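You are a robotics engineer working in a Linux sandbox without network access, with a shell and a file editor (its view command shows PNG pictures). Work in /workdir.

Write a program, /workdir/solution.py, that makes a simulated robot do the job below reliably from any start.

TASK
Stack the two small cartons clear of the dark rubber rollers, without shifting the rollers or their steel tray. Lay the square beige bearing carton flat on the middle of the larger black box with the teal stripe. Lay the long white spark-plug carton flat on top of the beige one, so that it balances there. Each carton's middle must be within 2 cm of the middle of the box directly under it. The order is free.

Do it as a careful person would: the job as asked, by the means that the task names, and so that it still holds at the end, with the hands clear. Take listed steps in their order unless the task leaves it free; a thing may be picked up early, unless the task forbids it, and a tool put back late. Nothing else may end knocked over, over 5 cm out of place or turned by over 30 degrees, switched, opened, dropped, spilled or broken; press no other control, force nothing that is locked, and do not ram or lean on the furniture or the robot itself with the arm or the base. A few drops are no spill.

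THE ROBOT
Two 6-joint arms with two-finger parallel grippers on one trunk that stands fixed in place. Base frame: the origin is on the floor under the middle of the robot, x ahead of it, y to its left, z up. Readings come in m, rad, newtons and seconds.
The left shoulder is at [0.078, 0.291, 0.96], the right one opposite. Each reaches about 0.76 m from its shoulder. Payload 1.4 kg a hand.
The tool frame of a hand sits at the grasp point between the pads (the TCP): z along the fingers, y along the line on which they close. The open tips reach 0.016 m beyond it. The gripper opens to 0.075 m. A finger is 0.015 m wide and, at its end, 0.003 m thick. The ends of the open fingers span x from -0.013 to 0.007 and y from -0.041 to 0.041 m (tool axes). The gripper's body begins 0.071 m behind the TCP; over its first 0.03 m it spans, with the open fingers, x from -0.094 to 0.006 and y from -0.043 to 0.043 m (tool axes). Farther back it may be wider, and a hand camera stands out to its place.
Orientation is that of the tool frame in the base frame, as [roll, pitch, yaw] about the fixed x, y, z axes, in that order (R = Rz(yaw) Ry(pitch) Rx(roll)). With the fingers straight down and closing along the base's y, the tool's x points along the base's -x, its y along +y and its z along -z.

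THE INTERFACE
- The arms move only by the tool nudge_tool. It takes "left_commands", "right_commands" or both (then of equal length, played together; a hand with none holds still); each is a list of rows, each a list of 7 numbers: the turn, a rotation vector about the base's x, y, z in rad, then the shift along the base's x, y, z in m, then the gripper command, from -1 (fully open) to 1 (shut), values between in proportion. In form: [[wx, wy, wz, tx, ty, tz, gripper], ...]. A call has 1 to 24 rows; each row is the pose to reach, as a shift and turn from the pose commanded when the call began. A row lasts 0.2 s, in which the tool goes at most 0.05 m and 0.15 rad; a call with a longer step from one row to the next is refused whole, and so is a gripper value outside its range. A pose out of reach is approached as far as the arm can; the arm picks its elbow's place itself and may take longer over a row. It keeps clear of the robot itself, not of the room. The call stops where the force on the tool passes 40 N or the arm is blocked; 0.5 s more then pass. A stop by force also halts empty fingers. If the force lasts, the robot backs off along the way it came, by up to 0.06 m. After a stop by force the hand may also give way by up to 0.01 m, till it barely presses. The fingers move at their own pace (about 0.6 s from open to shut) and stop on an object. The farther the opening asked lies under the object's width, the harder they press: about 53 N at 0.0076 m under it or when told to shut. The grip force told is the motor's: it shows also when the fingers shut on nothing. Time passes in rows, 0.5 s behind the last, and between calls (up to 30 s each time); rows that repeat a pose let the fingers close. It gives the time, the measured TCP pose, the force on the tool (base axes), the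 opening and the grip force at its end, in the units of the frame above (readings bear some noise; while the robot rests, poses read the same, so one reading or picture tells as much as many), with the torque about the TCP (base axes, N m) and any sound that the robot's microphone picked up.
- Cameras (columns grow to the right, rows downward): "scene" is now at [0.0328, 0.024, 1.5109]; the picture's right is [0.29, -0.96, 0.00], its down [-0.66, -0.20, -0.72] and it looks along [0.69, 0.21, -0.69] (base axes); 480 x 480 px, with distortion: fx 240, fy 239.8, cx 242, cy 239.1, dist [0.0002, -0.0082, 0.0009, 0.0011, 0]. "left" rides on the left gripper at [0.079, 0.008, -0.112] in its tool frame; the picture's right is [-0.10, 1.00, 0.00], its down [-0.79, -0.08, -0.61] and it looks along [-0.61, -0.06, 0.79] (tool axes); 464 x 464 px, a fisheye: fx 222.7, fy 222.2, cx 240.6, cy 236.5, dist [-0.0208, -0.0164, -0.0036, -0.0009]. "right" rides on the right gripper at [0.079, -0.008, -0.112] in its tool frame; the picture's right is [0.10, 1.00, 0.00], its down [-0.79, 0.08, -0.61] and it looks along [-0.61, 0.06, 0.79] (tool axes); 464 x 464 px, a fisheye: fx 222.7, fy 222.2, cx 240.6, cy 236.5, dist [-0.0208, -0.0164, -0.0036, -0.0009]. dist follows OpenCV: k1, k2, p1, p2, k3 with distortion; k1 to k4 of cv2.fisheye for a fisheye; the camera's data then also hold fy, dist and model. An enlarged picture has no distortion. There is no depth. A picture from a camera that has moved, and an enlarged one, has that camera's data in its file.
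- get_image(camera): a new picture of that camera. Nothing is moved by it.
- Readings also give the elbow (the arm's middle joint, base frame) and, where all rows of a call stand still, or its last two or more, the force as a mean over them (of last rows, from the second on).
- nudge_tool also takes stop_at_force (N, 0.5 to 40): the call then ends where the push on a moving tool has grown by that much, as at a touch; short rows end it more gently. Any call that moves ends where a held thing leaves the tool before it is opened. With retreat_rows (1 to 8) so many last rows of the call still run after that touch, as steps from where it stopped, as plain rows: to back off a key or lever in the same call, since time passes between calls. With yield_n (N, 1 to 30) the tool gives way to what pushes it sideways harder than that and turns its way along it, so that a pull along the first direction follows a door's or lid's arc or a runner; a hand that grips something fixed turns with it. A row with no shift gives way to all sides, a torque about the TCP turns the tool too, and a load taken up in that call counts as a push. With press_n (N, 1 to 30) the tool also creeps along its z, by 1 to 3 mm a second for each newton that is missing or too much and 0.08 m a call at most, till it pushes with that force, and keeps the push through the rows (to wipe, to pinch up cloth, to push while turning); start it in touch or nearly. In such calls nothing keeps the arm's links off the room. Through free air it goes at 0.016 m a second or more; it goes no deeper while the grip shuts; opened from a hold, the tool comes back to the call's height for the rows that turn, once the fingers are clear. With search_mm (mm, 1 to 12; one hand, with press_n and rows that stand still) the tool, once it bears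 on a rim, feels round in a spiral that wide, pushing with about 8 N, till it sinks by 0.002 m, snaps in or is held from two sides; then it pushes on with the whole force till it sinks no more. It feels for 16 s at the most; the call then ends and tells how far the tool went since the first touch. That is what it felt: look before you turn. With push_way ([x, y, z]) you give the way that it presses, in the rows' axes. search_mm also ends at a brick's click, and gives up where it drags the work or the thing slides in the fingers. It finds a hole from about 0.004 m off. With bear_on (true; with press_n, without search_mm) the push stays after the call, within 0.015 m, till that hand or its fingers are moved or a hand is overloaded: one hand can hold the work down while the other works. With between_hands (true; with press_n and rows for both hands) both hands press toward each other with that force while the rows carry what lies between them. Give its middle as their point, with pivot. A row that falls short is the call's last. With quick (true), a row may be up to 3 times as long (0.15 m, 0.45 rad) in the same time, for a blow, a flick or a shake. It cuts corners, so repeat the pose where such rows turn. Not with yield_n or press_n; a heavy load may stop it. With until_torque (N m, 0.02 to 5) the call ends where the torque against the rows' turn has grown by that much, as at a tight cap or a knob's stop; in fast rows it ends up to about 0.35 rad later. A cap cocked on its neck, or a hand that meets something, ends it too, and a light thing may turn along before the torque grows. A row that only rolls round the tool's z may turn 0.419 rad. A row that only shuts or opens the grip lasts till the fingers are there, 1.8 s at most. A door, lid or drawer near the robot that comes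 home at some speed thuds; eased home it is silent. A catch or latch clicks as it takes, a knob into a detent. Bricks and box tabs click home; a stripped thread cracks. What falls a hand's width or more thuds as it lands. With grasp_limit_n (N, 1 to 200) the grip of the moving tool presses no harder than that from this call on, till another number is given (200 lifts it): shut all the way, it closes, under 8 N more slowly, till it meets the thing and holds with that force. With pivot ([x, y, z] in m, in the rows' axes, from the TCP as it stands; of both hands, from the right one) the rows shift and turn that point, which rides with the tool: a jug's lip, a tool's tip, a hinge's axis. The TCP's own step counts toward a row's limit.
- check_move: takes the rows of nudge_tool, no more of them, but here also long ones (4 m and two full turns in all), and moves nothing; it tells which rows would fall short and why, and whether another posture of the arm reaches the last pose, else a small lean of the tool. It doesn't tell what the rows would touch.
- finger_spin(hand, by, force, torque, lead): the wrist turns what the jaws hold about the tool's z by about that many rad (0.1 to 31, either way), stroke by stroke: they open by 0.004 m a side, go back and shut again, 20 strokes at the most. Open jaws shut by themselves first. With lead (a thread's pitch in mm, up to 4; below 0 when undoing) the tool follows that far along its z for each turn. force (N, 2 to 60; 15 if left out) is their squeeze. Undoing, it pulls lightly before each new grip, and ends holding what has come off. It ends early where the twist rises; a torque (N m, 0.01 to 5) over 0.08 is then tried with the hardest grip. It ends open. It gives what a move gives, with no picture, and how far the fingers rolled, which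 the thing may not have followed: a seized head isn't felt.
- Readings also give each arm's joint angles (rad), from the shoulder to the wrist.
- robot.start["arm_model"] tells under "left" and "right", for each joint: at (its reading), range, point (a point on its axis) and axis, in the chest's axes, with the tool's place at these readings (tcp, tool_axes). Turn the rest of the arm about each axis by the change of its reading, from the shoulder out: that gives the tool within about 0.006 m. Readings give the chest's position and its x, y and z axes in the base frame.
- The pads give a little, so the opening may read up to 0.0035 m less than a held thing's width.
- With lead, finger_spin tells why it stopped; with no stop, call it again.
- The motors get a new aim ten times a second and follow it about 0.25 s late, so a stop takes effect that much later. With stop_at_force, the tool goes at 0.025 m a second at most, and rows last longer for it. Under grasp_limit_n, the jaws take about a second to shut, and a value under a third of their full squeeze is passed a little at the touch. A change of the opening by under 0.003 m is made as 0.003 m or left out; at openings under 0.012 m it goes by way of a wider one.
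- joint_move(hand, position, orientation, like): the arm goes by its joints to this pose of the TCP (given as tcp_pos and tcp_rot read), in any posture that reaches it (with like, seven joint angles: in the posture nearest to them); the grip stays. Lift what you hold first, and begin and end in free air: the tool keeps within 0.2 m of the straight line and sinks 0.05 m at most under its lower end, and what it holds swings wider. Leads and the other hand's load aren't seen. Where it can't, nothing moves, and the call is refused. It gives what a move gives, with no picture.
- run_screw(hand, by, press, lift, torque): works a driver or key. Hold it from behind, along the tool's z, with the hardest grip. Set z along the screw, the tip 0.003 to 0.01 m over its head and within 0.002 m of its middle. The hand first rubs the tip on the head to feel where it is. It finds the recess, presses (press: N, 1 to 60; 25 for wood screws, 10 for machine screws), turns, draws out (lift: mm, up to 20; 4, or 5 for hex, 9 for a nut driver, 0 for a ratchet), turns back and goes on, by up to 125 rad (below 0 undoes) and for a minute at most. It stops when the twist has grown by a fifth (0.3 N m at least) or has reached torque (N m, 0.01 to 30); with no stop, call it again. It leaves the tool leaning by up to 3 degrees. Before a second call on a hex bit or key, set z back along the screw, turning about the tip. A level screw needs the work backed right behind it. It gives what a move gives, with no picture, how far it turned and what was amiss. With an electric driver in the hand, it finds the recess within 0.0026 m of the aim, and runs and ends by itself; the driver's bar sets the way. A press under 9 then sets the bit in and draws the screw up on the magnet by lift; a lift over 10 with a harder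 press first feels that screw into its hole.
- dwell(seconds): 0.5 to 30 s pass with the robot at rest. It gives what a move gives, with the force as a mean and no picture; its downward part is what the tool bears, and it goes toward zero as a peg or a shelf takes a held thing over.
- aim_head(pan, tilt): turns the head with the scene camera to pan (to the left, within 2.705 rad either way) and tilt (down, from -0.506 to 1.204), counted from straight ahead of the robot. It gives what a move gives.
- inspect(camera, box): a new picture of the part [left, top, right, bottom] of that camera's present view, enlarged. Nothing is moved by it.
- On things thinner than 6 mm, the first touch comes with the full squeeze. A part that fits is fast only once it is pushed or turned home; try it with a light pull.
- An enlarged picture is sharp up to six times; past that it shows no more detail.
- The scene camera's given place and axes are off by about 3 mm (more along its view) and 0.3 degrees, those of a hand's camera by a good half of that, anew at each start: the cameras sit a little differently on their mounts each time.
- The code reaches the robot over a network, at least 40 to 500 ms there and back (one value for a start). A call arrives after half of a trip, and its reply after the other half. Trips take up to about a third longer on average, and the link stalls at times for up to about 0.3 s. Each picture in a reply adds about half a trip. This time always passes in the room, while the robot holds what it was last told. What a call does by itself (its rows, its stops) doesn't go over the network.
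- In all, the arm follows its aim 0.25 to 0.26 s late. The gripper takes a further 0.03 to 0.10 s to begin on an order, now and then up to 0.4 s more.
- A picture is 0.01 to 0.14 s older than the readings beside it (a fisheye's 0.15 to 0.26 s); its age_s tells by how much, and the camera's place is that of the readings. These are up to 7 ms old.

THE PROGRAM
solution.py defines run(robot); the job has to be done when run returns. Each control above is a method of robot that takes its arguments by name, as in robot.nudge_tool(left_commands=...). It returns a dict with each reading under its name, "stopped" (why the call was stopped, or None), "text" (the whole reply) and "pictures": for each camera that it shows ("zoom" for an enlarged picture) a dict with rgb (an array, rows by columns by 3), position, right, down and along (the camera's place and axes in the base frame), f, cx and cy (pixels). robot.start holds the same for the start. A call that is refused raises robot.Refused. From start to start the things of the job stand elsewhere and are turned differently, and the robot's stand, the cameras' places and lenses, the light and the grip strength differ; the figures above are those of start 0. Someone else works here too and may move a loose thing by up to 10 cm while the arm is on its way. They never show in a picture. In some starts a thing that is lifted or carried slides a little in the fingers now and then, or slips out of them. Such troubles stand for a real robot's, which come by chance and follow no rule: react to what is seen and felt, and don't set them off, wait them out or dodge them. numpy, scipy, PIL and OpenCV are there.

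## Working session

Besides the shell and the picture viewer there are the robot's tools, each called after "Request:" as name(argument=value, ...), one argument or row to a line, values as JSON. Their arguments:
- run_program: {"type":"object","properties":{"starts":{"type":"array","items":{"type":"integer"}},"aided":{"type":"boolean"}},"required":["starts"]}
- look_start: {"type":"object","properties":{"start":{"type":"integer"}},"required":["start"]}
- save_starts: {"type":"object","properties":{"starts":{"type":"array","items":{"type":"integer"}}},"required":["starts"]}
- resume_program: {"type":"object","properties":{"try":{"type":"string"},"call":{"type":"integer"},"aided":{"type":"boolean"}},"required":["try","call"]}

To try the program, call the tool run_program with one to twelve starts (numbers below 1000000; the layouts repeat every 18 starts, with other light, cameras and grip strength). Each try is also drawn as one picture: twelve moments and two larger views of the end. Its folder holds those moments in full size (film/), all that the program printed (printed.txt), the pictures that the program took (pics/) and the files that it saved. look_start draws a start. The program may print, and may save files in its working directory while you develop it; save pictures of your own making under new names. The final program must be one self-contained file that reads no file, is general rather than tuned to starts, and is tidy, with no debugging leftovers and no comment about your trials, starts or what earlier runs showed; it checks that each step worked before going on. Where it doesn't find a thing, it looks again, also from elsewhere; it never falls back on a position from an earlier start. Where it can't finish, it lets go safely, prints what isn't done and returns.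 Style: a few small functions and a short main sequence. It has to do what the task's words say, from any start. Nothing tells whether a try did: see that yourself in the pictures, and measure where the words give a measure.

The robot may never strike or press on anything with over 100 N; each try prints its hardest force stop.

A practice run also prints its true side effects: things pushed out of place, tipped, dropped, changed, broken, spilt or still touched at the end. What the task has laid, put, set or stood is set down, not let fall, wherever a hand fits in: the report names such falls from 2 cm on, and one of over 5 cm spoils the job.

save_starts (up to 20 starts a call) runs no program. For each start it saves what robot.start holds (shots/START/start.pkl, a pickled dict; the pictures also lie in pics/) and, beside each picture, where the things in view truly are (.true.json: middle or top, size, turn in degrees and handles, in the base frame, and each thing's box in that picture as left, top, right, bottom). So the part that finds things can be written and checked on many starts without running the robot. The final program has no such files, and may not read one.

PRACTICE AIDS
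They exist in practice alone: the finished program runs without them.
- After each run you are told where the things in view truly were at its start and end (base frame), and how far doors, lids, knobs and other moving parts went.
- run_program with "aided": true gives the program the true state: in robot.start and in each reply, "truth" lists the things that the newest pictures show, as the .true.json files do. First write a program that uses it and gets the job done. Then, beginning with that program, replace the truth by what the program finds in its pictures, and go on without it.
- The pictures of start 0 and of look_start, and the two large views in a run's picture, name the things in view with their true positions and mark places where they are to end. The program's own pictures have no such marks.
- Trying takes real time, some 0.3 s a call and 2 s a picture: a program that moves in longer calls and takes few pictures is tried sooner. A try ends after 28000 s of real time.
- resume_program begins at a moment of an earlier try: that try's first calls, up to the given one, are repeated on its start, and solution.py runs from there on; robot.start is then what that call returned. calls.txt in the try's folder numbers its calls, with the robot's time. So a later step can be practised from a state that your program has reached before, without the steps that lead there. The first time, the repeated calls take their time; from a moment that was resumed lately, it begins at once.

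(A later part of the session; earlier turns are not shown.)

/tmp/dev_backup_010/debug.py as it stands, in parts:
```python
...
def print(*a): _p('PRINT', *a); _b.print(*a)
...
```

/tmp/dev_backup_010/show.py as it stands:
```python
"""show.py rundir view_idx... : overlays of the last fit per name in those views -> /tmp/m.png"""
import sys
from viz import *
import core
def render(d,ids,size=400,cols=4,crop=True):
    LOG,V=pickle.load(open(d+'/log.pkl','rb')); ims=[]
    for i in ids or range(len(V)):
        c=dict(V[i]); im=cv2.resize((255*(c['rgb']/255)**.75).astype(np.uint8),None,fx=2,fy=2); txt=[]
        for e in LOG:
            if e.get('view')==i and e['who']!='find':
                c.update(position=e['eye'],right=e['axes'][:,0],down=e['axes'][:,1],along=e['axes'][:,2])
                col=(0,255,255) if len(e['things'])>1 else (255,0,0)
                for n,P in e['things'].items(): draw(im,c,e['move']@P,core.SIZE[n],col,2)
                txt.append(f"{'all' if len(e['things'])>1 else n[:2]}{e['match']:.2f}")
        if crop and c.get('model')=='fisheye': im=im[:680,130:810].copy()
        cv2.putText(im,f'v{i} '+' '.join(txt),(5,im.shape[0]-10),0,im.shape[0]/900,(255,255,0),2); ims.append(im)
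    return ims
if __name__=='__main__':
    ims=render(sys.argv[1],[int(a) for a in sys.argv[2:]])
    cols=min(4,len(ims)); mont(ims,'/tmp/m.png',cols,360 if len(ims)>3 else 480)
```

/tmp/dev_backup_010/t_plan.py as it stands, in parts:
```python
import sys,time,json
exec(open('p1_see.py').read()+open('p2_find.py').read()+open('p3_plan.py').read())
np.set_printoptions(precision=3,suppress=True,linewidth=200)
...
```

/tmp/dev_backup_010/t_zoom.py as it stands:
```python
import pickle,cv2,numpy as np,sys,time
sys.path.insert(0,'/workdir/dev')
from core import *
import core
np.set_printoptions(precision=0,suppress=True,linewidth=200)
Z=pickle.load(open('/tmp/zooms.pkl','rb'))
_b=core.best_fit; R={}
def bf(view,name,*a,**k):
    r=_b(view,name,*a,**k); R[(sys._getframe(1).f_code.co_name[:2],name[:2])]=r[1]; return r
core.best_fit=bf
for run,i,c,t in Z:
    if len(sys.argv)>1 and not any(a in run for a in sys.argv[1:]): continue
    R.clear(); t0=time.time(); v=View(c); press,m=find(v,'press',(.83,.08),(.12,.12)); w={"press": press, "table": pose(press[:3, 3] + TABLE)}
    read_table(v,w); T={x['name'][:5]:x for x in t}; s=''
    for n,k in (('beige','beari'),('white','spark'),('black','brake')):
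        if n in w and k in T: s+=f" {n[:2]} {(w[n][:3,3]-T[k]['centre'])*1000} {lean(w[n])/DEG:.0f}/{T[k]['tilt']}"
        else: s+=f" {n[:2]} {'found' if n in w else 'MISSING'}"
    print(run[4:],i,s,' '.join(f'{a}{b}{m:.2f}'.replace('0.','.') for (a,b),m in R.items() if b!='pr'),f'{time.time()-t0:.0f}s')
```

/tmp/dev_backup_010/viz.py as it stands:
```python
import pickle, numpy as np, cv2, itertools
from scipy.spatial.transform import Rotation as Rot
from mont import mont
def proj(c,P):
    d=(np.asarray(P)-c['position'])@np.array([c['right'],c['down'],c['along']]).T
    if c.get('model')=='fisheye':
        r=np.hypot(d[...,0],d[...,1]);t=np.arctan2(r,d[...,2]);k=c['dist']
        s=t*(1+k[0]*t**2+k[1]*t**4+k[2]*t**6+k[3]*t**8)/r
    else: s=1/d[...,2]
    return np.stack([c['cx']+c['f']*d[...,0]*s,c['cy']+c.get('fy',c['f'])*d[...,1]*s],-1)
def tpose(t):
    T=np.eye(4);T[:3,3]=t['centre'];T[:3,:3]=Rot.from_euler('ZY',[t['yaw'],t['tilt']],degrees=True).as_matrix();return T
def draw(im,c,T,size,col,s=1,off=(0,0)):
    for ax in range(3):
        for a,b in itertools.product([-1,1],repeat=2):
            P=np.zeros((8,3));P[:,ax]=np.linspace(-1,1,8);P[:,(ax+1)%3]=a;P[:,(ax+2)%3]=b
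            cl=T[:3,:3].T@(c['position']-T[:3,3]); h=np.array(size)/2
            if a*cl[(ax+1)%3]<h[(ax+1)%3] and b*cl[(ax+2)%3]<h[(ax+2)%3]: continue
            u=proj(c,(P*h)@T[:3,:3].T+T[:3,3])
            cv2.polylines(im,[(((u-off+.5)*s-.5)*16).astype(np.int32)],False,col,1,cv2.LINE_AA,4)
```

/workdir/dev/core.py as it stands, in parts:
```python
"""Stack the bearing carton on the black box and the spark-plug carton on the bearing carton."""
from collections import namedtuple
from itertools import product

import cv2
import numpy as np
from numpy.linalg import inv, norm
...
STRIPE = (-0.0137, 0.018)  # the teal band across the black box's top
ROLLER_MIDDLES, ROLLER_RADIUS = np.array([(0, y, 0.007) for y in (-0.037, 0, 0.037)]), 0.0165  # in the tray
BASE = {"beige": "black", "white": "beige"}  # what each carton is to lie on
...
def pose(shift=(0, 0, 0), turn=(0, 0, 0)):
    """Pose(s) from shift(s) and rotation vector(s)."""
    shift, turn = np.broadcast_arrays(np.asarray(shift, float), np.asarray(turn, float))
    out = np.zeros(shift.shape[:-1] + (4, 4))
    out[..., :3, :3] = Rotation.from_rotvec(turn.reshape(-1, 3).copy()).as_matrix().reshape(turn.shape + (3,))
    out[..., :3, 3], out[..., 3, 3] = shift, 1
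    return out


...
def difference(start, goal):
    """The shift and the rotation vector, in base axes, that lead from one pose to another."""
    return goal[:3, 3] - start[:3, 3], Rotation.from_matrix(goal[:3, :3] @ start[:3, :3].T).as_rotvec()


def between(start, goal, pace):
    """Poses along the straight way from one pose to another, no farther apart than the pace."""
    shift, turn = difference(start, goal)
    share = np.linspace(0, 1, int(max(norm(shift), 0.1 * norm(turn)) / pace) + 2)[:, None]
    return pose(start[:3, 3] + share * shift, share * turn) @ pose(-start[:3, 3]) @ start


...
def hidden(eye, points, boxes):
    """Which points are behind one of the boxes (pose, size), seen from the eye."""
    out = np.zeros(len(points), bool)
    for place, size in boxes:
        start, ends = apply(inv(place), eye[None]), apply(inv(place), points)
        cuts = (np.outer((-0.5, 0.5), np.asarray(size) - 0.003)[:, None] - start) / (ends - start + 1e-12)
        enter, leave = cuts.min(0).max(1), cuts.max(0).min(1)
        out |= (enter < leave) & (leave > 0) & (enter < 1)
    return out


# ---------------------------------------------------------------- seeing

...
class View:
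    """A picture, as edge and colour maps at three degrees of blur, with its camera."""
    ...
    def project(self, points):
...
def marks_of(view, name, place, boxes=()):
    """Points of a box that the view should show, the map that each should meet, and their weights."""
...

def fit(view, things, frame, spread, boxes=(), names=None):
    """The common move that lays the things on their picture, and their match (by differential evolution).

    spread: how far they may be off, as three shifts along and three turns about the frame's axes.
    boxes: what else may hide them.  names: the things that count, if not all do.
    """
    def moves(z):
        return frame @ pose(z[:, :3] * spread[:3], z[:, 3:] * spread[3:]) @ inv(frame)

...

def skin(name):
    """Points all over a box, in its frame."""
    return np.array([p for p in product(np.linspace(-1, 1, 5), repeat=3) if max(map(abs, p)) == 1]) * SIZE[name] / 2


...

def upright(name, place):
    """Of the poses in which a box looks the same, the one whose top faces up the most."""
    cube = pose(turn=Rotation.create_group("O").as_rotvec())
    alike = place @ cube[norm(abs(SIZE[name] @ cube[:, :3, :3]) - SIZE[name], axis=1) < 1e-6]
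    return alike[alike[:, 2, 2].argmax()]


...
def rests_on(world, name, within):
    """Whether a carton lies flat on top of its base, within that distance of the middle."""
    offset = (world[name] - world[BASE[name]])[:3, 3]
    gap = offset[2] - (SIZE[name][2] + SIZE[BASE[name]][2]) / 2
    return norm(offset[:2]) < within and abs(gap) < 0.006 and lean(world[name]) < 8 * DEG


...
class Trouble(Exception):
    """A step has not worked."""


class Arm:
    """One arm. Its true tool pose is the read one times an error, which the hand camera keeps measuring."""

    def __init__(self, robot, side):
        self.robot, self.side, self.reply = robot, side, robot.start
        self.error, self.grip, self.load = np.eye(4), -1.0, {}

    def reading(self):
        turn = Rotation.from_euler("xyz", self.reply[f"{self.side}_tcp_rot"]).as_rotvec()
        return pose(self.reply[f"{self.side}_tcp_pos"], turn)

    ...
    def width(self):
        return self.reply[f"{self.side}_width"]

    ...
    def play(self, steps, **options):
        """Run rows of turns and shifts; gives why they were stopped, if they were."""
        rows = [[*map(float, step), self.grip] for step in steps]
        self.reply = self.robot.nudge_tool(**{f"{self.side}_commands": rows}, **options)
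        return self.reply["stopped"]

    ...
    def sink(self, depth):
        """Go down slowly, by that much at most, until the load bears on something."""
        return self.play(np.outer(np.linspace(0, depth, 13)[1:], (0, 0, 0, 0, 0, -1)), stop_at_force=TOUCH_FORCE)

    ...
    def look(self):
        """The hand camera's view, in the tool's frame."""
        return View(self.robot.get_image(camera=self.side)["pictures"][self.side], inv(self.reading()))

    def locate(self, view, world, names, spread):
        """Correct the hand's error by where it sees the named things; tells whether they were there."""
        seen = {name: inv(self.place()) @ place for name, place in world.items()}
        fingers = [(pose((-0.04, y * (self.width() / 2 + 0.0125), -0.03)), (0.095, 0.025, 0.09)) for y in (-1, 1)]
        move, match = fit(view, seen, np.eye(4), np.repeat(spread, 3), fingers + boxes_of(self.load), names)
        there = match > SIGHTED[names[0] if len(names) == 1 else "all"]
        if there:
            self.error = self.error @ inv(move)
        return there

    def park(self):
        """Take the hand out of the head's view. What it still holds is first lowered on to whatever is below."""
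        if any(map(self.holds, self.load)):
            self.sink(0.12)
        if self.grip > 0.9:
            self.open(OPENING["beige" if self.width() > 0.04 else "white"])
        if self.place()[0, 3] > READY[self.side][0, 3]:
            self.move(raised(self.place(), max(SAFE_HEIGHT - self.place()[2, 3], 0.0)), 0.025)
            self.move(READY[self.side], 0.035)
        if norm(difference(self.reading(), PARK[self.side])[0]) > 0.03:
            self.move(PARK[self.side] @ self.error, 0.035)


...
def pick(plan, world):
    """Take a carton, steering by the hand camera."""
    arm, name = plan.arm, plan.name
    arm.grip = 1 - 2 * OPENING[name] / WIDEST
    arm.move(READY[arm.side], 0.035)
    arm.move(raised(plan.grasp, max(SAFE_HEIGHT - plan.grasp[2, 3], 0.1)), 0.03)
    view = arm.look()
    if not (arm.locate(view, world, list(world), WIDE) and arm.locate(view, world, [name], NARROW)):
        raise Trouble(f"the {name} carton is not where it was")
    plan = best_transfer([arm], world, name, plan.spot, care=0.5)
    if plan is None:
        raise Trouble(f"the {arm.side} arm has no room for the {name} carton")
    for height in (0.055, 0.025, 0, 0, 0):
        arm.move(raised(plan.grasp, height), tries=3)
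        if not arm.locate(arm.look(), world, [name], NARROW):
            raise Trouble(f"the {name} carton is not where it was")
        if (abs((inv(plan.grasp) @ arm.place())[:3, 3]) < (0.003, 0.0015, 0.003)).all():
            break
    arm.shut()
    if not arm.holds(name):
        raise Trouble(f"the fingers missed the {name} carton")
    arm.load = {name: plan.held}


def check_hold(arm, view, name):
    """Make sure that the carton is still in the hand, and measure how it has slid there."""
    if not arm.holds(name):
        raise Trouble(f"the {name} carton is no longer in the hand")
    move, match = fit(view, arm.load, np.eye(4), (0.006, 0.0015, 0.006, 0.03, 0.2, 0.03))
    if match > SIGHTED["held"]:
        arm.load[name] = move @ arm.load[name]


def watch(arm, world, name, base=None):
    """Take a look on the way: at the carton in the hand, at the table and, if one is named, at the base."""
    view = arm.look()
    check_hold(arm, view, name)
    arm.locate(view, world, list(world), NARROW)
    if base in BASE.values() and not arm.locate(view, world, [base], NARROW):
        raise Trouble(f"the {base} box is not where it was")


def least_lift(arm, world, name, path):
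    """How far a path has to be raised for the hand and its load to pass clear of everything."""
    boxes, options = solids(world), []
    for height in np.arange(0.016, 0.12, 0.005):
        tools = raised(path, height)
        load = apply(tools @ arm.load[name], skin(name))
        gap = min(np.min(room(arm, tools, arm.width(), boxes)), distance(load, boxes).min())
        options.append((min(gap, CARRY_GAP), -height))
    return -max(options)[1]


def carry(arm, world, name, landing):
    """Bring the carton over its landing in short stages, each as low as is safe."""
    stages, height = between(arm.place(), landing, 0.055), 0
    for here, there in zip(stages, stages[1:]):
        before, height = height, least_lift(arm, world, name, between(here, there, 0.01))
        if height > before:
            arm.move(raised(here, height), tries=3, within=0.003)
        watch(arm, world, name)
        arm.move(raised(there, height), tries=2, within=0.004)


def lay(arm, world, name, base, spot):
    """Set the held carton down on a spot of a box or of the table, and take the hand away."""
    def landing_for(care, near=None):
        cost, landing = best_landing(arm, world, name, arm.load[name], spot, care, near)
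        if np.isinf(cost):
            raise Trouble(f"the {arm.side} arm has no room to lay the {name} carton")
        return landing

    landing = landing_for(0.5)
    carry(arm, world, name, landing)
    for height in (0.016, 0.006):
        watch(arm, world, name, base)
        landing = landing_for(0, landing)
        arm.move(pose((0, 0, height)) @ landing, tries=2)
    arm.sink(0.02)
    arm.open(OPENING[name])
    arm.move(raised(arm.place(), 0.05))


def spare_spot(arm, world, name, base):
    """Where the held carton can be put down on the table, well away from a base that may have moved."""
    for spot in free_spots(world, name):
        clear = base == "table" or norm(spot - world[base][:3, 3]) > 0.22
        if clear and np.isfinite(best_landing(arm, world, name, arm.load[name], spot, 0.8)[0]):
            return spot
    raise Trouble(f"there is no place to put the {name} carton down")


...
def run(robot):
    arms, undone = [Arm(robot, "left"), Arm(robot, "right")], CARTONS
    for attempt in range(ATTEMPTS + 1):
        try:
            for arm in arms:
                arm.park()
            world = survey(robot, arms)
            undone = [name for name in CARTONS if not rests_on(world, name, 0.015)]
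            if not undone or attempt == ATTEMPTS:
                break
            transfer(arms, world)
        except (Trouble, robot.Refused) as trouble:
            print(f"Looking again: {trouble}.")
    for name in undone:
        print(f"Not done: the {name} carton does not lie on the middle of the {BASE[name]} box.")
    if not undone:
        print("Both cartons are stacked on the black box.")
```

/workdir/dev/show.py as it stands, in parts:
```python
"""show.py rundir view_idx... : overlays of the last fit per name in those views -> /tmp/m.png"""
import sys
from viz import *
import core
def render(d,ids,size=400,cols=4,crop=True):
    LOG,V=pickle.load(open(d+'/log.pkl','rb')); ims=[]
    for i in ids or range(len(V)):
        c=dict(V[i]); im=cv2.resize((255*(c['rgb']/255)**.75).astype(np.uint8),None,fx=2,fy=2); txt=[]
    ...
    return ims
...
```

```bash
cd /workdir/dev; cat > p1_see.py <<'E'
"""Stack the bearing carton on the black box and the spark-plug carton on the bearing carton.

The things are found by fitting boxes of their sizes to the pictures. Each round surveys the table, plans the
next transfer and carries it out under the hand camera, until a survey shows the finished stack.
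Poses are 4x4 matrices in the base frame; lengths are in metres.
"""
from collections import namedtuple
from itertools import product

import cv2
import numpy as np
from numpy.linalg import inv, norm
from scipy.spatial.transform import Rotation

SIZE = {
    "beige": np.array([0.055, 0.055, 0.020]),
    "white": np.array([0.085, 0.028, 0.028]),
    "black": np.array([0.140, 0.090, 0.040]),
    "tray": np.array([0.180, 0.130, 0.025]),
    "press": np.array([0.160, 0.180, 0.260]),
    "table": np.array([0.500, 0.600, 0.030]),
}
BASE = {"beige": "black", "white": "beige"}  # what each carton is to lie on
CARTONS = tuple(BASE)
STRIPE = (-0.0137, 0.018)  # the teal band across the black box's top
ROLLERS, ROLLER_RADIUS = np.array([(0, y, 0.007) for y in (-0.037, 0, 0.037)]), 0.0165  # their middles in the tray
TABLE_TOP = 0.80
# The table's middle and the fixed parts round it (middle, size), counted from the middle of the green press.
TABLE = (-0.114, -0.122, -0.145)
FIXTURES = (
    ((-0.185, 0.54, 0.07), (0.53, 0.60, 0.52)),  # blast cabinet
    ((-0.47, 0.34, 0.005), (0.04, 0.06, 0.08)),  # its valve
    ((-0.105, -0.065, 0.02), (0.04, 0.02, 0.12)),  # handle of the press
    ((-0.02, -0.34, -0.05), (0.26, 0.17, 0.16)),  # corner with the jug
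)
DEG = np.pi / 180
RNG = np.random.default_rng(0)


class Trouble(Exception):
    """A step has not worked."""


# ---------------------------------------------------------------- geometry

def pose(shift=(0, 0, 0), turn=(0, 0, 0)):
    """Pose(s) from shift(s) and rotation vector(s)."""
    shift, turn = np.broadcast_arrays(np.asarray(shift, float), np.asarray(turn, float))
    out = np.zeros(shift.shape[:-1] + (4, 4))
    out[..., :3, :3] = Rotation.from_rotvec(turn.reshape(-1, 3).copy()).as_matrix().reshape(turn.shape + (3,))
    out[..., :3, 3], out[..., 3, 3] = shift, 1
    return out


def apply(poses, points):
    return points @ np.swapaxes(poses[..., :3, :3], -1, -2) + poses[..., None, :3, 3]


def ramp(value, low, high):
    return np.clip((value - low) / (high - low), 0, 1)


def unit(vectors):
    return vectors / norm(vectors, axis=-1, keepdims=True)


def difference(start, goal):
    """The shift and the rotation vector, in base axes, that lead from one pose to another."""
    return goal[:3, 3] - start[:3, 3], Rotation.from_matrix(goal[:3, :3] @ start[:3, :3].T).as_rotvec()


def between(start, goal, pace):
    """Poses along the straight way from one pose to another, no farther apart than the pace."""
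    shift, turn = difference(start, goal)
    share = np.linspace(0, 1, int(max(norm(shift), 0.1 * norm(turn)) / pace) + 2)[:, None]
    return pose(start[:3, 3] + share * shift, share * turn) @ pose(-start[:3, 3]) @ start


def lean(place):
    return np.arccos(min(abs(place[2, 2]), 1))


def levelled(place, middle):
    return pose(middle, (0, 0, np.arctan2(place[1, 0], place[0, 0])))


def upright(name, place):
    """Of the poses in which a box looks the same, the one whose top faces up the most."""
    cube = pose(turn=Rotation.create_group("O").as_rotvec())
    alike = place @ cube[norm(abs(SIZE[name] @ cube[:, :3, :3]) - SIZE[name], axis=1) < 1e-6]
    return alike[alike[:, 2, 2].argmax()]


def skin(name):
    """Points all over a box, in its frame."""
    return np.array([p for p in product(np.linspace(-1, 1, 5), repeat=3) if max(map(abs, p)) == 1]) * SIZE[name] / 2


def boxes_of(things, without=()):
    return [(place, SIZE[name]) for name, place in things.items() if name not in without]


def solids(world, without=()):
    """All that the hands have to keep clear of, as boxes with a padding round them: (pose, size, padding)."""
    fixed = [(pose(world["press"][:3, 3] + middle), size) for middle, size in FIXTURES]
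    rollers = [(world["tray"] @ pose(middle), (0.11, 0, 0), ROLLER_RADIUS) for middle in ROLLERS]
    return rollers + [(*box, 0) for box in fixed + boxes_of(world, without)]


def distance(points, obstacles):
    """Signed distance from each point to the nearest of the solids."""
    nearest = np.full(points.shape[:-1], np.inf)
    for place, size, padding in obstacles:
        over = abs((points - place[:3, 3]) @ place[:3, :3]) - np.asarray(size) / 2
        nearest = np.minimum(nearest, norm(over.clip(0), axis=-1) + over.max(-1).clip(None, 0) - padding)
    return nearest


def hidden(eye, points, boxes):
    """Which points are behind one of the boxes (pose, size), seen from the eye."""
    out = np.zeros(len(points), bool)
    for place, size in boxes:
        start, ends = apply(inv(place), eye[None]), apply(inv(place), points)
        cuts = (np.outer((-0.5, 0.5), np.asarray(size) - 0.003)[:, None] - start) / (ends - start + 1e-12)
        enter, leave = cuts.min(0).max(1), cuts.max(0).min(1)
        out |= (enter < leave) & (leave > 0) & (enter < 1)
    return out


def top_of(world, name):
    return world[name][:3, 3] + (0, 0, SIZE[name][2] / 2)


def rests_on(world, name, within):
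    """Whether a carton lies flat on top of its base, within that distance of the middle."""
    offset = world[name][:3, 3] - top_of(world, BASE[name])
    return norm(offset[:2]) < within and abs(offset[2] - SIZE[name][2] / 2) < 0.006 and lean(world[name]) < 8 * DEG


E
python3 - <<'E'
s=open('old/v010/p1_see.py').read()
s=s[s.index('# ---------------------------------------------------------------- seeing'):s.index('def fit(')]
s=s.replace('ROLLER_MIDDLES','ROLLERS')
s+='''def fit(views, things, frame, spread, boxes=(), names=None):
    """The common move that lays the things on their pictures, and their match (by differential evolution).

    spread: how far they may be off, as three shifts along and three turns about the frame's axes.
    boxes: what else may hide them.  names: the things that count, if not all do.
    """
    def moves(z):
        return frame @ pose(z[:, :3] * spread[:3], z[:, 3:] * spread[3:]) @ inv(frame)

    def marks_after(view, move):
        moved = {name: move @ place for name, place in things.items()}
        each = [marks_of(view, name, moved[name], [*boxes, *boxes_of(moved, [name])]) for name in names or things]
        points, layers, weights = (np.concatenate(part) for part in zip(*each))
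        return apply(inv(move), points), layers, weights / max(weights.sum(), 1)

    def score(z):
        tried = moves(z)
        return np.mean([view.match(level, its, tried) for view, its in zip(views, marks)], 0) - 0.004 * (z ** 2).sum(1)

    count = 250 if len(names or things) > 1 else 150
    crowd, best = RNG.normal(size=(count * 10, 6)) * (np.asarray(spread) > 0), np.eye(4)
    for level in range(3):
        marks = [marks_after(view, best) for view in views]
        crowd = crowd[np.argsort(-score(crowd))[:count]]
        scores = score(crowd)
        for _ in range(20):
            leaders = crowd[RNG.choice(np.argsort(-scores)[:count // 4], count)]
            step = leaders - crowd + RNG.permutation(crowd) - RNG.permutation(crowd)
            trial = crowd + RNG.uniform(0.3, 1, (count, 1)) * step
            gain = score(trial) - scores
            crowd[gain > 0], scores = trial[gain > 0], scores + gain.clip(0)
        best = moves(crowd[[scores.argmax()]])[0]
    return best, float(np.mean([view.match(2, marks_after(view, best), best[None]) for view in views]))
'''
open('p1_see.py','a').write(s)
E
cat > p2_find.py <<'E'


# ---------------------------------------------------------------- finding

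ON_LEVEL = (0.008, 0.008, 0, 0, 0, 0.15)  # spreads for fit: a box that stands on a known level
ALONG_SIGHT = (0.007, 0.007, 0.025, 0.15, 0.15, 0.15)  # a loose carton, in the camera's axes
TURNS = {"press": (0, 1), "tray": (-45, 46), "black": (0, 360), "beige": (0, 90), "white": (0, 180)}  # degrees
FOUND = {"press": 0.45, "tray": 0.42, "black": 0.42, "beige": 0.44, "white": 0.56, "covered": 0.37, "tumbled": 0.4}
FLAT_BONUS = 0.12  # a carton is taken to lie flat unless a leaning one matches better by this much


def best_fit(views, name, guesses, spread, boxes=()):
    """The best fit of a box from several first guesses, as (pose, match)."""
    found = []
    for place in guesses:
        frame = pose(place[:3, 3])
        if spread is ALONG_SIGHT:
            frame[:3, :3] = views[0].axes
        move, match = fit(views, {name: place}, frame, spread, boxes)
        found.append((move @ place, match))
    return max(found, key=lambda one: one[1])


def scan(views, name, places, shifts, count):
    """Try each of the poses with each of the shifts; gives the few that meet the pictures best."""
    grid = pose(shifts)
    scores = np.array([sum(view.match(0, marks_of(view, name, place), grid) for view in views) for place in places])
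    return [grid[scores[i].argmax()] @ places[i] for i in np.argsort(-scores.max(1))[:count]]


def turned(name, middle):
    return [pose(middle, (0, 0, turn * DEG)) for turn in range(*TURNS[name], 15)]


def find(view, name, middle, reach=(0.18, 0.3), boxes=()):
    """Search the table round the middle for a box that lies about flat; gives its pose and match."""
    height = TABLE_TOP + (0.04 if name in CARTONS else SIZE[name][2] / 2)
    xs, ys = (np.arange(0.06 - r, r, 0.12) + m for m, r in zip(middle, reach))
    places = [place for spot in product(xs, ys, [height]) for place in turned(name, spot)]
    guesses = scan([view], name, places, 0.008 * np.array(list(product(range(-7, 8), range(-7, 8), [0]))), 5)
    return best_fit([view], name, guesses, ALONG_SIGHT if name in CARTONS else ON_LEVEL, boxes)


def find_tumbled(views, name, middle, boxes):
    """Search several views for a carton that lies anyhow, near where the first view shows the middle."""
    places = pose(middle, Rotation.from_quat(RNG.normal(size=(400, 4))).as_rotvec())
    ways = np.array([*views[0].axes.T[:2], unit(middle - views[0].eye)])
    shifts = 0.006 * np.array(list(product(range(-3, 4), range(-3, 4), range(-6, 7)))) @ ways
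    place, match = best_fit(views, name, scan(views, name, places, shifts, 10), ALONG_SIGHT, boxes)
    return upright(name, place), match


def settle(views, world, name, place, match, boxes):
    """Pictures tell distance badly, so slide a carton along the line of sight till it rests on something.

    It is taken to lie flat where that fits the pictures about as well.
    """
    sight, around, half = unit(place[:3, 3] - views[0].eye), solids(world, [name]), SIZE[name][2] / 2
    slides = np.linspace(-1, 1, 81) * (0.04 if len(views) == 1 else 0.005)
    places = pose(np.outer(slides, sight)) @ place
    gaps = distance(apply(places, skin(name)), around).min(1)
    options = [(places[np.argmin(abs(gaps) + 0.05 * abs(slides))], match - FLAT_BONUS / len(views))]
    for support, size, padding in around:
        slide = (support[2, 3] + size[2] / 2 + padding + half - place[2, 3]) / sight[2]
        flat = levelled(place, place[:3, 3] + slide * sight)
        if abs(slide) < 0.07 and abs(distance(apply(flat, skin(name)), around).min()) < 0.005:
            options.append(best_fit(views, name, [flat], ON_LEVEL, boxes))
    return max(options, key=lambda option: option[1])[0]


def stack_in(view, black, loose):
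    """The cartons as a stack on the black box, if that fits the view about as well as the white's loose fit; or {}."""
    stack = {}
    for name, rise, least in (("white", 0.054, max(loose - FLAT_BONUS, FOUND["white"])), ("beige", 0.03, FOUND["covered"])):
        guesses = turned(name, black[:3, 3] + (0, 0, rise))
        stack[name], match = best_fit([view], name, guesses, ON_LEVEL, boxes_of(stack))
        if match < least:
            return {}
    return stack


def work_middle(press):
    """The middle of the table's front part, where the work lies."""
    return np.r_[press[:2, 3] + TABLE[:2] - (0.08, 0), TABLE_TOP]


def read_table(view, world):
    """Look in a view for the things that the world still lacks, and put those that are found into it."""
    seen, fits = {}, {}
    for name in ("white", "beige", "black", "tray"):
        if name not in world:
            boxes = boxes_of(seen, ["black"])
            fits[name] = (*find(view, name, work_middle(world["press"]), boxes=boxes), boxes)
            if fits[name][1] > FOUND[name]:
                seen[name] = fits[name][0]
    world.update({name: seen[name] for name in seen if name not in CARTONS})
    if "tray" in world and "black" in world:
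        if "white" in fits and "beige" in fits:
            world.update(stack_in(view, world["black"], fits["white"][1]))
        for name in CARTONS:
            if name in seen and name not in world:
                world[name] = upright(name, settle([view], world, name, *fits[name]))


def pixel_box(view, middle, radius):
    u, v = view.project(middle)
    half = min(view.camera["f"] * radius / norm(middle - view.eye), u, v, view.width - u, view.height - v)
    return [round(float(side)) for side in (u - half, v - half, u + half, v + half)]
E
cat > p3_plan.py <<'E'


# ---------------------------------------------------------------- planning

SHOULDER = {"left": (0.06, 0.3, 0.96), "right": (0.06, -0.3, 0.96)}
UPPER_ARM, FOREARM = 0.264, 0.252
WRIST = (-0.044, 0, -0.166)  # in the tool frame
# Balls (x, y, z, radius) in the tool frame that fill a finger (y from its pad) and the rest of the hand.
FINGER = np.array([(x, r, z, r) for z, r, back in (
    (0.014, 0.002, -0.008), (0.005, 0.003, -0.012), (-0.005, 0.004, -0.018), (-0.015, 0.005, -0.025),
    (-0.027, 0.007, -0.035), (-0.04, 0.009, -0.05), (-0.06, 0.012, -0.08)) for x in (0.007 - r, back)])
HAND = np.array([(x, y, -0.085, 0.024) for x in (-0.015, -0.072) for y in (-0.025, 0.025)] + [
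    (0.05, 0, -0.125, 0.012), (-0.044, 0, -0.13, 0.035), (-0.044, 0, -0.18, 0.045), (-0.11, 0, -0.17, 0.035)])
CAMERA = {"left": (0.088, 0.008, -0.124, 0.016), "right": (0.088, -0.008, -0.124, 0.016)}
WIDEST = 0.075
OPENING = {"beige": WIDEST, "white": 0.056}
TIP_DEPTH = 0.0055  # how far the fingertips reach down past a carton's middle
# Grasps to choose from: the pads' yaw and roll against the carton's sides and the fingers' tilt (degrees),
# the shift along the carton, how much shallower than TIP_DEPTH, and the share of the usual gap beside it.
PLAIN = ((0, -6, 6, -11, 11), (0,), range(0, 76, 3), (0, -0.007), (0,), (1,))
CRAMPED = ((0, -10, 10), range(-45, 46, 15), range(-12, 97, 6), 0.014 * np.arange(-2, 3), (0, 0.006), (0.7, 0.5, 0.3))

# place is the tool's pose; held is the carton's pose in the tool frame once the pads have squared it up.
Grasp = namedtuple("Grasp", "cost place opening held")
Plan = namedtuple("Plan", "arm name grasp base spot landing")


def tool(place, heading, tilt):
    """Tool pose with level pads, its fingers leaning from straight down by tilt toward the heading."""
    return pose(place, (0, 0, heading)) @ pose(turn=(0, np.pi - tilt, 0))


def raised(tools, height):
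    """Tool pose(s) on the way up from a grasp, along the pads: higher and a little nearer to the robot."""
    back = unit(np.cross((0, 0, 1), tools[..., :3, 1]))
    return pose(height * (0.35 * back + np.cross(tools[..., :3, 1], back))) @ tools


def posture(arm, tools):
    """For each tool pose: the reach left over, the wrist's sideways bend and roll, and points along the forearm."""
    tools, up = tools @ inv(arm.error), np.array([0, 0, 1])
    centre = apply(tools, np.array([WRIST]))[:, 0] - SHOULDER[arm.side]
    out = unit(centre * (1, 1, 0))
    across = np.cross(up, out)
    bend = (tools[:, :3, 2] * across).sum(1)
    link = unit(tools[:, :3, 2] - bend[:, None] * across)
    roll = np.arccos((np.cross(across, link) * tools[:, :3, 0]).sum(1).clip(-1, 1))
    wrist = centre - 0.074 * link - 0.02 * out
    span = norm(wrist, axis=1)
    fold = np.arccos(((UPPER_ARM ** 2 + span ** 2 - FOREARM ** 2) / (2 * UPPER_ARM * span)).clip(-1, 1))
    rise = (np.arcsin(wrist[:, 2] / span) + fold)[:, None]
    elbow = UPPER_ARM * (np.cos(rise) * out + np.sin(rise) * up)
    forearm = np.linspace(elbow, wrist, 6, axis=1) + (0.02 * out + SHOULDER[arm.side])[:, None]
    return UPPER_ARM + FOREARM - span, abs(np.arcsin(bend)), roll, forearm


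def room(arm, tools, opening, obstacles):
    """For each tool pose, the gap that the fingers keep from the solids, and that of the rest of the arm."""
    finger = FINGER + np.outer(opening, (0, 0.5, 0, 0))[:, None]
    fingers, hand = np.hstack([finger, finger * (1, -1, 1, 1)]), np.vstack([HAND, CAMERA[arm.side]])
    gaps = [(distance(apply(tools, balls[..., :3]), obstacles) - balls[..., 3]).min(1) for balls in (fingers, hand)]
    return gaps[0], np.minimum(gaps[1], distance(posture(arm, tools)[3], obstacles).min(1) - 0.04)


def strain(arm, tools, opening, obstacles, care):
    """How awkward it is to come down to each tool pose; infinite where the margins (times care) are not kept."""
    spare, bend, roll, _ = posture(arm, tools)
    cost = ramp(spare, 0.03, 0.005) + 0.6 * bend ** 2 + 0.3 * roll ** 2
    cost[(spare < 0.003 + 0.004 * care) | (bend > 1.2) | (roll > 1.85)] = np.inf
    for height in (0, 0.03, 0.07):
        left = np.isfinite(cost)
        if left.any():
            fingers, rest = room(arm, raised(tools[left], height), np.broadcast_to(opening, cost.shape)[left], obstacles)
            tight = (fingers < 0.002 * care - 0.001) | (rest < 0.004 + 0.006 * care)
            cost[left] += np.where(tight, np.inf, ramp(fingers, 0.004, 0) + 2 * ramp(rest, 0.03, 0.005) ** 2)
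    return cost


def grasps(arm, world, name, choices, care=1):
    """The Grasps by which an arm can take a carton by two sides, best first."""
    half, sides = SIZE[name] / 2, range(0, 360, 90 if name == "beige" else 180)
    side, yaw, roll, tilt, along, shallow, share = np.array(list(product(sides, *choices))).T
    sin, cos = np.sin(tilt * DEG), np.cos(tilt * DEG)
    square = pose(np.c_[along - 0.007 * sin, 0 * sin, 0.016 * cos + 0.007 * sin + shallow - TIP_DEPTH],
                  np.outer(np.pi - tilt * DEG, (0, 1, 0)))
    tools = world[name] @ pose(turn=np.outer(side + yaw, (0, 0, DEG))) @ pose(turn=np.outer(roll, (DEG, 0, 0))) @ square
    across = 2 * (half[1] * np.cos(roll * DEG) + half[2] * abs(np.sin(roll * DEG)))
    opening = np.minimum(across + share * (OPENING[name] - 2 * half[1]), WIDEST)
    cost = (yaw / 10) ** 2 + abs(roll) / 20 + ((tilt - 35) / 50) ** 2 + 50 * abs(along) + 120 * shallow + 3 * (1 - share)
    firm = (abs(along) < half[0] - 0.012) & ((abs(roll) <= 15) | (shallow == 0) & (name == "white"))
    cost[~firm] = np.inf
    cost[firm] += strain(arm, tools[firm], opening[firm], solids(world, [name]), care)
    return [Grasp(cost[i], tools[i], opening[i], inv(square[i])) for i in np.argsort(cost) if np.isfinite(cost[i])]


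def landings(name, held, spot):
    """Tool poses that set a held carton on a spot, flat or one edge first, with the cost of that lean."""
    askew = np.arctan2(held[1, 2], held[1, 1])
    rolls = np.linspace(0, askew, 4) if abs(askew) > 8 * DEG else [0]
    turn, tip, roll = np.array(list(product(np.arange(0, 360, 10) * DEG, np.arange(-10, 11, 5) * DEG, rolls))).T
    flat = pose(spot + (0, 0, SIZE[name][2] / 2), np.outer(turn, (0, 0, 1)))
    cartons = flat @ pose(turn=np.outer(tip, (0, 1, 0))) @ pose(turn=np.outer(roll, (1, 0, 0)))
    points = apply(cartons, skin(name))
    cartons[:, :3, 3] += (apply(flat, skin(name)) - points)[range(len(flat)), points[..., 2].argmin(1)]
    return cartons @ inv(held), 1.2 * (tip / (10 * DEG)) ** 2 + 3 * abs(roll)


def best_landing(arm, world, name, held, spot, care, near=None):
    """The best way to set a held carton on a spot, as (cost, tool pose); near: a pose to keep to if it can."""
    tools, cost = landings(name, held, spot)
    if near is not None:
        cost = cost + 10 * norm(tools[:, :3, 1] - near[:3, 1], axis=1)
    cost = cost + strain(arm, tools, OPENING[name], solids(world, [name]), care)
    return cost.min(), tools[cost.argmin()]


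def best_transfer(arms, world, name, base, spot, choices, care=1):
    """The best Plan to bring a carton to a spot in one go; None if there is none."""
    best, limit = None, np.inf
    for arm in arms:
        tried = []
        for grasp in grasps(arm, world, name, choices, care):
            if grasp.cost < limit and len(tried) < 40 and not any(np.allclose(grasp.held, held) for held in tried):
                tried.append(grasp.held)
                cost, landing = best_landing(arm, world, name, grasp.held, spot, care)
                if grasp.cost + cost < limit:
                    best, limit = Plan(arm, name, grasp, base, spot, landing), grasp.cost + cost
    return best


def free_spots(world, name):
    """Places on the table with room for a carton, those that suit both arms first."""
    radius = norm(SIZE[name][:2]) / 2
    ranges = (np.arange(radius + 0.01 - half, half - radius, 0.02) for half in SIZE["table"][:2] / 2)
    spots = top_of(world, "table") + np.array(list(product(*ranges, [0])))
    gaps = distance(spots + (0, 0, 0.01), solids(world, [name, "table"])) - radius
    farthest = np.max([norm((spots - shoulder)[:, :2], axis=1) for shoulder in SHOULDER.values()], 0)
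    return [spots[i] for i in np.argsort(farthest - 2 * gaps.clip(0, 0.04)) if gaps[i] > 0.015]


def set_aside(arms, world, name, goal, choices):
    """A Plan that brings a carton to a place on the table from which it can go on to its goal; or None."""
    able = [arm for arm in arms if grasps(arm, world, name, choices)]
    for spot in free_spots(world, name)[:40]:
        plan = best_transfer(able, world, name, "table", spot, choices)
        if plan:
            after = levelled(plan.landing @ plan.grasp.held, spot + (0, 0, SIZE[name][2] / 2))
            if best_transfer(arms, {**world, name: after}, name, BASE[name], goal, PLAIN):
                return plan
    return None


def white_in_the_way(arms, world):
    """Whether the white carton lies on the beige one or on the black box, or keeps the hands from the beige one."""
    gaps = [norm((world["white"] - world[other])[:2, 3]) for other in ("beige", "black")]
    if world["white"][2, 3] > TABLE_TOP + 0.03 and (gaps[0] < 0.05 or gaps[1] < 0.09):
        return True
    cleared = {name: place for name, place in world.items() if name != "white"}
    for choices, things in product((PLAIN, CRAMPED), (world, cleared)):
        if any(grasps(arm, things, "beige", choices) for arm in arms):
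            return things is cleared
    return False


def next_step(arms, world):
    """The Plan for what is to be moved next."""
    based = rests_on(world, "beige", 0.012)
    name = "white" if based or white_in_the_way(arms, world) else "beige"
    direct = based or name == "beige"
    goal = top_of(world, BASE[name]) if direct else top_of(world, "black") + (0, 0, SIZE["beige"][2])
    for choices in (PLAIN, CRAMPED):
        plan = direct and best_transfer(arms, world, name, BASE[name], goal, choices)
        plan = plan or set_aside(arms, world, name, goal, choices)
        if plan:
            return plan
    raise Trouble(f"no hand can get at the {name} carton")
E
cat > p4_act.py <<'E'


# ---------------------------------------------------------------- acting

PARK = {"left": tool((0.20, 0.27, 1.0), 0, 0), "right": tool((0.22, -0.33, 1.0), 0, 0)}
READY = {"left": tool((0.33, 0.13, 1.0), -0.25, 0.5), "right": tool((0.33, -0.17, 1.0), 0.25, 0.5)}
SAFE_HEIGHT = TABLE_TOP + 0.16
CARRY_GAP = 0.015
GRIP_FORCE, TOUCH_FORCE = 12, 4
WIDE, NARROW = (0.010, 0.06), (0.005, 0.025)  # how far a hand may be off (shift, turn): at first, and once measured
SIGHTED = {"all": 0.3, "one": 0.42, "close": 0.33, "held": 0.4}  # least matches in a hand's view
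ATTEMPTS = 12


class Arm:
    """One arm. Its true tool pose is the read one times an error, which the hand camera keeps measuring."""

    def __init__(self, robot, side):
        self.robot, self.side, self.reply = robot, side, robot.start
        self.error, self.opening, self.closed, self.load = np.eye(4), WIDEST, False, {}

    def reading(self):
        turn = Rotation.from_euler("xyz", self.reply[f"{self.side}_tcp_rot"]).as_rotvec()
        return pose(self.reply[f"{self.side}_tcp_pos"], turn)

    def place(self):
        return self.reading() @ self.error

    def width(self):
        return self.reply[f"{self.side}_width"]

    def holds(self, name):
        return self.closed and SIZE[name][1] - 0.005 < self.width() < norm(SIZE[name][1:]) + 0.003

    def play(self, steps, **options):
        """Run rows of turns and shifts; gives why they were stopped, if they were."""
        grip = 1.0 if self.closed else 1 - 2 * float(self.opening) / WIDEST
        rows = [[*map(float, step), grip] for step in steps]
        self.reply = self.robot.nudge_tool(**{f"{self.side}_commands": rows}, **options)
        return self.reply["stopped"]

    def move(self, goal, pace=0.012, tries=1, within=0.002):
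        """Go straight to a pose. The joints stick, so a small correction backs off first and comes down again."""
        for _ in range(tries):
            shift, turn = difference(self.reading(), goal @ inv(self.error))
            if norm(shift) < within and norm(turn) < 8 * within:
                return
            count = min(int(max(norm(shift) / pace, norm(turn) / 0.09)) + 1, 23)
            steps = np.outer([*np.linspace(0, 1, count + 1)[1:], 1], np.r_[turn, shift])
            if count == 1 and norm(shift) < 0.008:
                steps = steps[0] + np.outer((1, 1, 0.5, 0, 0), np.r_[0, 0, 0, difference(goal, raised(goal, 0.016))[0]])
            if self.play(steps):
                raise Trouble(f"the {self.side} arm was {self.reply['stopped']}")

    def sink(self, depth):
        """Go down slowly, by that much at most, until the load bears on something."""
        self.play(np.outer(np.linspace(0, depth, 13)[1:], (0, 0, 0, 0, 0, -1)), stop_at_force=TOUCH_FORCE)

    def open(self, opening):
        self.opening, self.closed, self.load = opening, False, {}
        self.play(np.zeros((2, 6)))

    def shut(self):
        self.closed = True
        self.play(np.zeros((4, 6)), grasp_limit_n=GRIP_FORCE)

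    def look(self):
        """The hand camera's view, in the tool's frame."""
        return View(self.robot.get_image(camera=self.side)["pictures"][self.side], inv(self.reading()))

    def locate(self, view, world, names, spread, least):
        """Correct the hand's error by where it sees the named things; tells whether they were there."""
        seen = {name: inv(self.place()) @ place for name, place in world.items()}
        fingers = [(pose((-0.04, y * (self.width() / 2 + 0.0125), -0.03)), (0.095, 0.025, 0.09)) for y in (-1, 1)]
        move, match = fit([view], seen, np.eye(4), np.repeat(spread, 3), fingers + boxes_of(self.load), names)
        if match > SIGHTED[least]:
            self.error = self.error @ inv(move)
        return match > SIGHTED[least]

    def park(self):
        """Take the hand out of the head's view. What it still holds is first lowered on to whatever is below."""
        if any(map(self.holds, self.load)):
            self.sink(0.12)
        if self.closed:
            self.open(self.opening)
        if self.place()[0, 3] > READY[self.side][0, 3]:
            self.move(raised(self.place(), max(SAFE_HEIGHT - self.place()[2, 3], 0.0)), 0.025)
            self.move(READY[self.side], 0.035)
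        if norm(difference(self.reading(), PARK[self.side])[0]) > 0.03:
            self.move(PARK[self.side] @ self.error, 0.035)


def head_survey(robot, pan, tilt):
    """What the head camera finds on the table, and its view."""
    robot.aim_head(pan=pan, tilt=tilt)
    view = View(robot.get_image(camera="scene")["pictures"]["scene"])
    press, match = find(view, "press", (0.8, 0), (0.3, 0.42))
    if match < FOUND["press"]:
        return {}, view
    view = View(robot.inspect(camera="scene", box=pixel_box(view, work_middle(press), 0.34))["pictures"]["zoom"])
    press = find(view, "press", press[:2, 3], (0.06, 0.06))[0]
    world = {"press": press, "table": pose(press[:3, 3] + TABLE)}
    read_table(view, world)
    return world, view


def hand_views(arms, world, spot):
    """Views of a spot from each hand, in the base frame."""
    views, middle = [], work_middle(world["press"])
    x, y = middle[:2] + (spot - middle)[:2].clip((-0.1, -0.15), (0.02, 0.15))
    for arm, side in zip(arms, (1, -1)):
        arm.move(READY[arm.side], 0.035)
        arm.move(tool((x - 0.07, y + 0.04 * side, SAFE_HEIGHT), -0.25 * side, 28 * DEG), 0.035)
        view = arm.look()
        if arm.locate(view, world, [name for name in world if name not in CARTONS], WIDE, "all"):
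            views.append(View(view.camera, arm.place() @ inv(arm.reading())))
        arm.park()
    return views


def examine(arms, head, world, name):
    """The pose of a carton that may lie anyhow, from the head's view and the hands' together."""
    middle, boxes = work_middle(world["press"]), boxes_of(world, [name, "tray", "table"])
    hint = world[name] if name in world else find(head, name, middle, boxes=boxes)[0]
    views = [head, *hand_views(arms, world, hint[:3, 3])]
    for first in range(len(views)):
        if first:
            hint = find(views[first], name, middle, boxes=boxes)[0]
        place, match = find_tumbled(views[first:] + views[:first], name, hint[:3, 3], boxes)
        if match > FOUND["tumbled"] and len(views) > 1:
            return settle(views, world, name, place, match, boxes)
    raise Trouble(f"the {name} carton is not to be seen")


def survey(robot, arms, disturbed):
    """Where everything is. The hands help to look for what the head does not find and what may have tumbled."""
    world, head = {}, None
    for pan, tilt in ((0, 0.88), (0.2, 0.8), (-0.2, 0.95)):
        if len(world) < len(SIZE):
            world, head = max((world, head), head_survey(robot, pan, tilt), key=lambda found: len(found[0]))
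    if world and not {"tray", "black"} <= set(world):
        for view in hand_views(arms, world, work_middle(world["press"])):
            read_table(view, world)
    if not {"tray", "black"} <= set(world):
        raise Trouble("the tray or the black box is not to be seen")
    for name in CARTONS:
        if name not in world or disturbed and not rests_on(world, name, 0.012):
            world[name] = examine(arms, head, world, name)
    return world


def approach(arm, world, name, grasp):
    """Come down to a grasp in steps, steering by the hand camera."""
    for height, within in ((0.055, (0.02, 0.02, 0.02)), (0.025, (0.005, 0.002, 0.005)), (0, (0.003, 0.0015, 0.003))):
        goal = raised(grasp.place, height)
        for _ in range(4):
            arm.move(goal, tries=4)
            if not arm.locate(arm.look(), world, [name], NARROW, "one" if height else "close"):
                raise Trouble(f"the {name} carton is not where it was")
            if (abs((inv(goal) @ arm.place())[:3, 3]) < within).all():
                break


def pick(plan, world):
    """Take a carton out of the world into the hand."""
    arm, name = plan.arm, plan.name
    above = raised(plan.grasp.place, 0.1)
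    above[2, 3], arm.opening = max(above[2, 3], SAFE_HEIGHT), plan.grasp.opening
    arm.move(READY[arm.side], 0.035)
    arm.move(above, 0.03)
    view = arm.look()
    if not (arm.locate(view, world, list(world), WIDE, "all") and arm.locate(view, world, [name], NARROW, "one")):
        raise Trouble(f"the {name} carton is not where it was")
    plans = (best_transfer([arm], world, name, plan.base, plan.spot, choices, 0.5) for choices in (PLAIN, CRAMPED))
    plan = next(filter(None, plans), None)
    if plan is None:
        raise Trouble(f"the {arm.side} arm has no room for the {name} carton")
    arm.opening = plan.grasp.opening
    approach(arm, world, name, plan.grasp)
    arm.shut()
    if not arm.holds(name):
        raise Trouble(f"the fingers missed the {name} carton")
    lay_at, arm.load = inv(arm.place()) @ world.pop(name), {name: plan.grasp.held}
    if arm.width() > SIZE[name][1] + 0.004:  # held by its edges, as it lay
        arm.load[name] = min(lay_at @ alike(name), key=lambda held: norm(held - plan.grasp.held))


def check_hold(arm, view, name):
    """Make sure that the carton is still in the hand, and measure how it has slid there."""
    if not arm.holds(name):
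        raise Trouble(f"the {name} carton is no longer in the hand")
    roll = 0.03 + 12 * max(arm.width() - SIZE[name][1], 0)
    move, match = fit([view], arm.load, arm.load[name], (0.006, 0.0015, 0.006, roll, 0.15, 0.03))
    if match > SIGHTED["held"]:
        arm.load[name] = move @ arm.load[name]


def watch(arm, world, name, base=None):
    """Take a look on the way: at the carton in the hand, at the table and, if one is named, at the base."""
    view = arm.look()
    check_hold(arm, view, name)
    arm.locate(view, world, list(world), NARROW, "all")
    if base in BASE.values() and not arm.locate(view, world, [base], NARROW, "one"):
        raise Trouble(f"the {base} box is not where it was")


def least_lift(arm, world, name, path):
    """How far a path has to be raised for the hand and its load to pass clear of everything."""
    obstacles, options = solids(world), []
    for height in np.arange(0.016, 0.12, 0.005):
        tools = raised(path, height)
        load = apply(tools @ arm.load[name], skin(name))
        gap = min(np.min(room(arm, tools, arm.width(), obstacles)), distance(load, obstacles).min())
        options.append((min(gap, CARRY_GAP), -height))
    return -max(options)[1]


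def carry(arm, world, name, landing):
    """Bring the carton over its landing in short stages, each as low as is safe."""
    stages, height = between(arm.place(), landing, 0.055), 0
    for here, there in zip(stages, stages[1:]):
        before, height = height, least_lift(arm, world, name, between(here, there, 0.01))
        if height > before:
            arm.move(raised(here, height), tries=3, within=0.004)
        watch(arm, world, name)
        arm.move(raised(there, height), tries=2, within=0.005)


def lay(arm, world, name, base, spot):
    """Set the held carton down on a spot of a box or of the table, and take the hand away."""
    def landing_for(care, near=None):
        cost, landing = best_landing(arm, world, name, arm.load[name], spot, care, near)
        if np.isinf(cost):
            raise Trouble(f"the {arm.side} arm has no room to lay the {name} carton")
        return landing

    landing = landing_for(0.5)
    carry(arm, world, name, landing)
    for height in (0.016, 0.006):
        watch(arm, world, name, base)
        landing = landing_for(0, landing)
        arm.move(pose((0, 0, height)) @ landing, tries=2, within=0.003)
    arm.sink(0.02)
    arm.open(OPENING[name])
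    arm.move(raised(arm.place(), 0.05))


def spare_spot(arm, world, name, base):
    """Where the held carton can be put down on the table, well away from a base that may have moved."""
    for spot in free_spots(world, name):
        clear = base == "table" or norm(spot - world[base][:3, 3]) > 0.22
        if clear and np.isfinite(best_landing(arm, world, name, arm.load[name], spot, 0.8)[0]):
            return spot
    raise Trouble(f"there is no place to put the {name} carton down")


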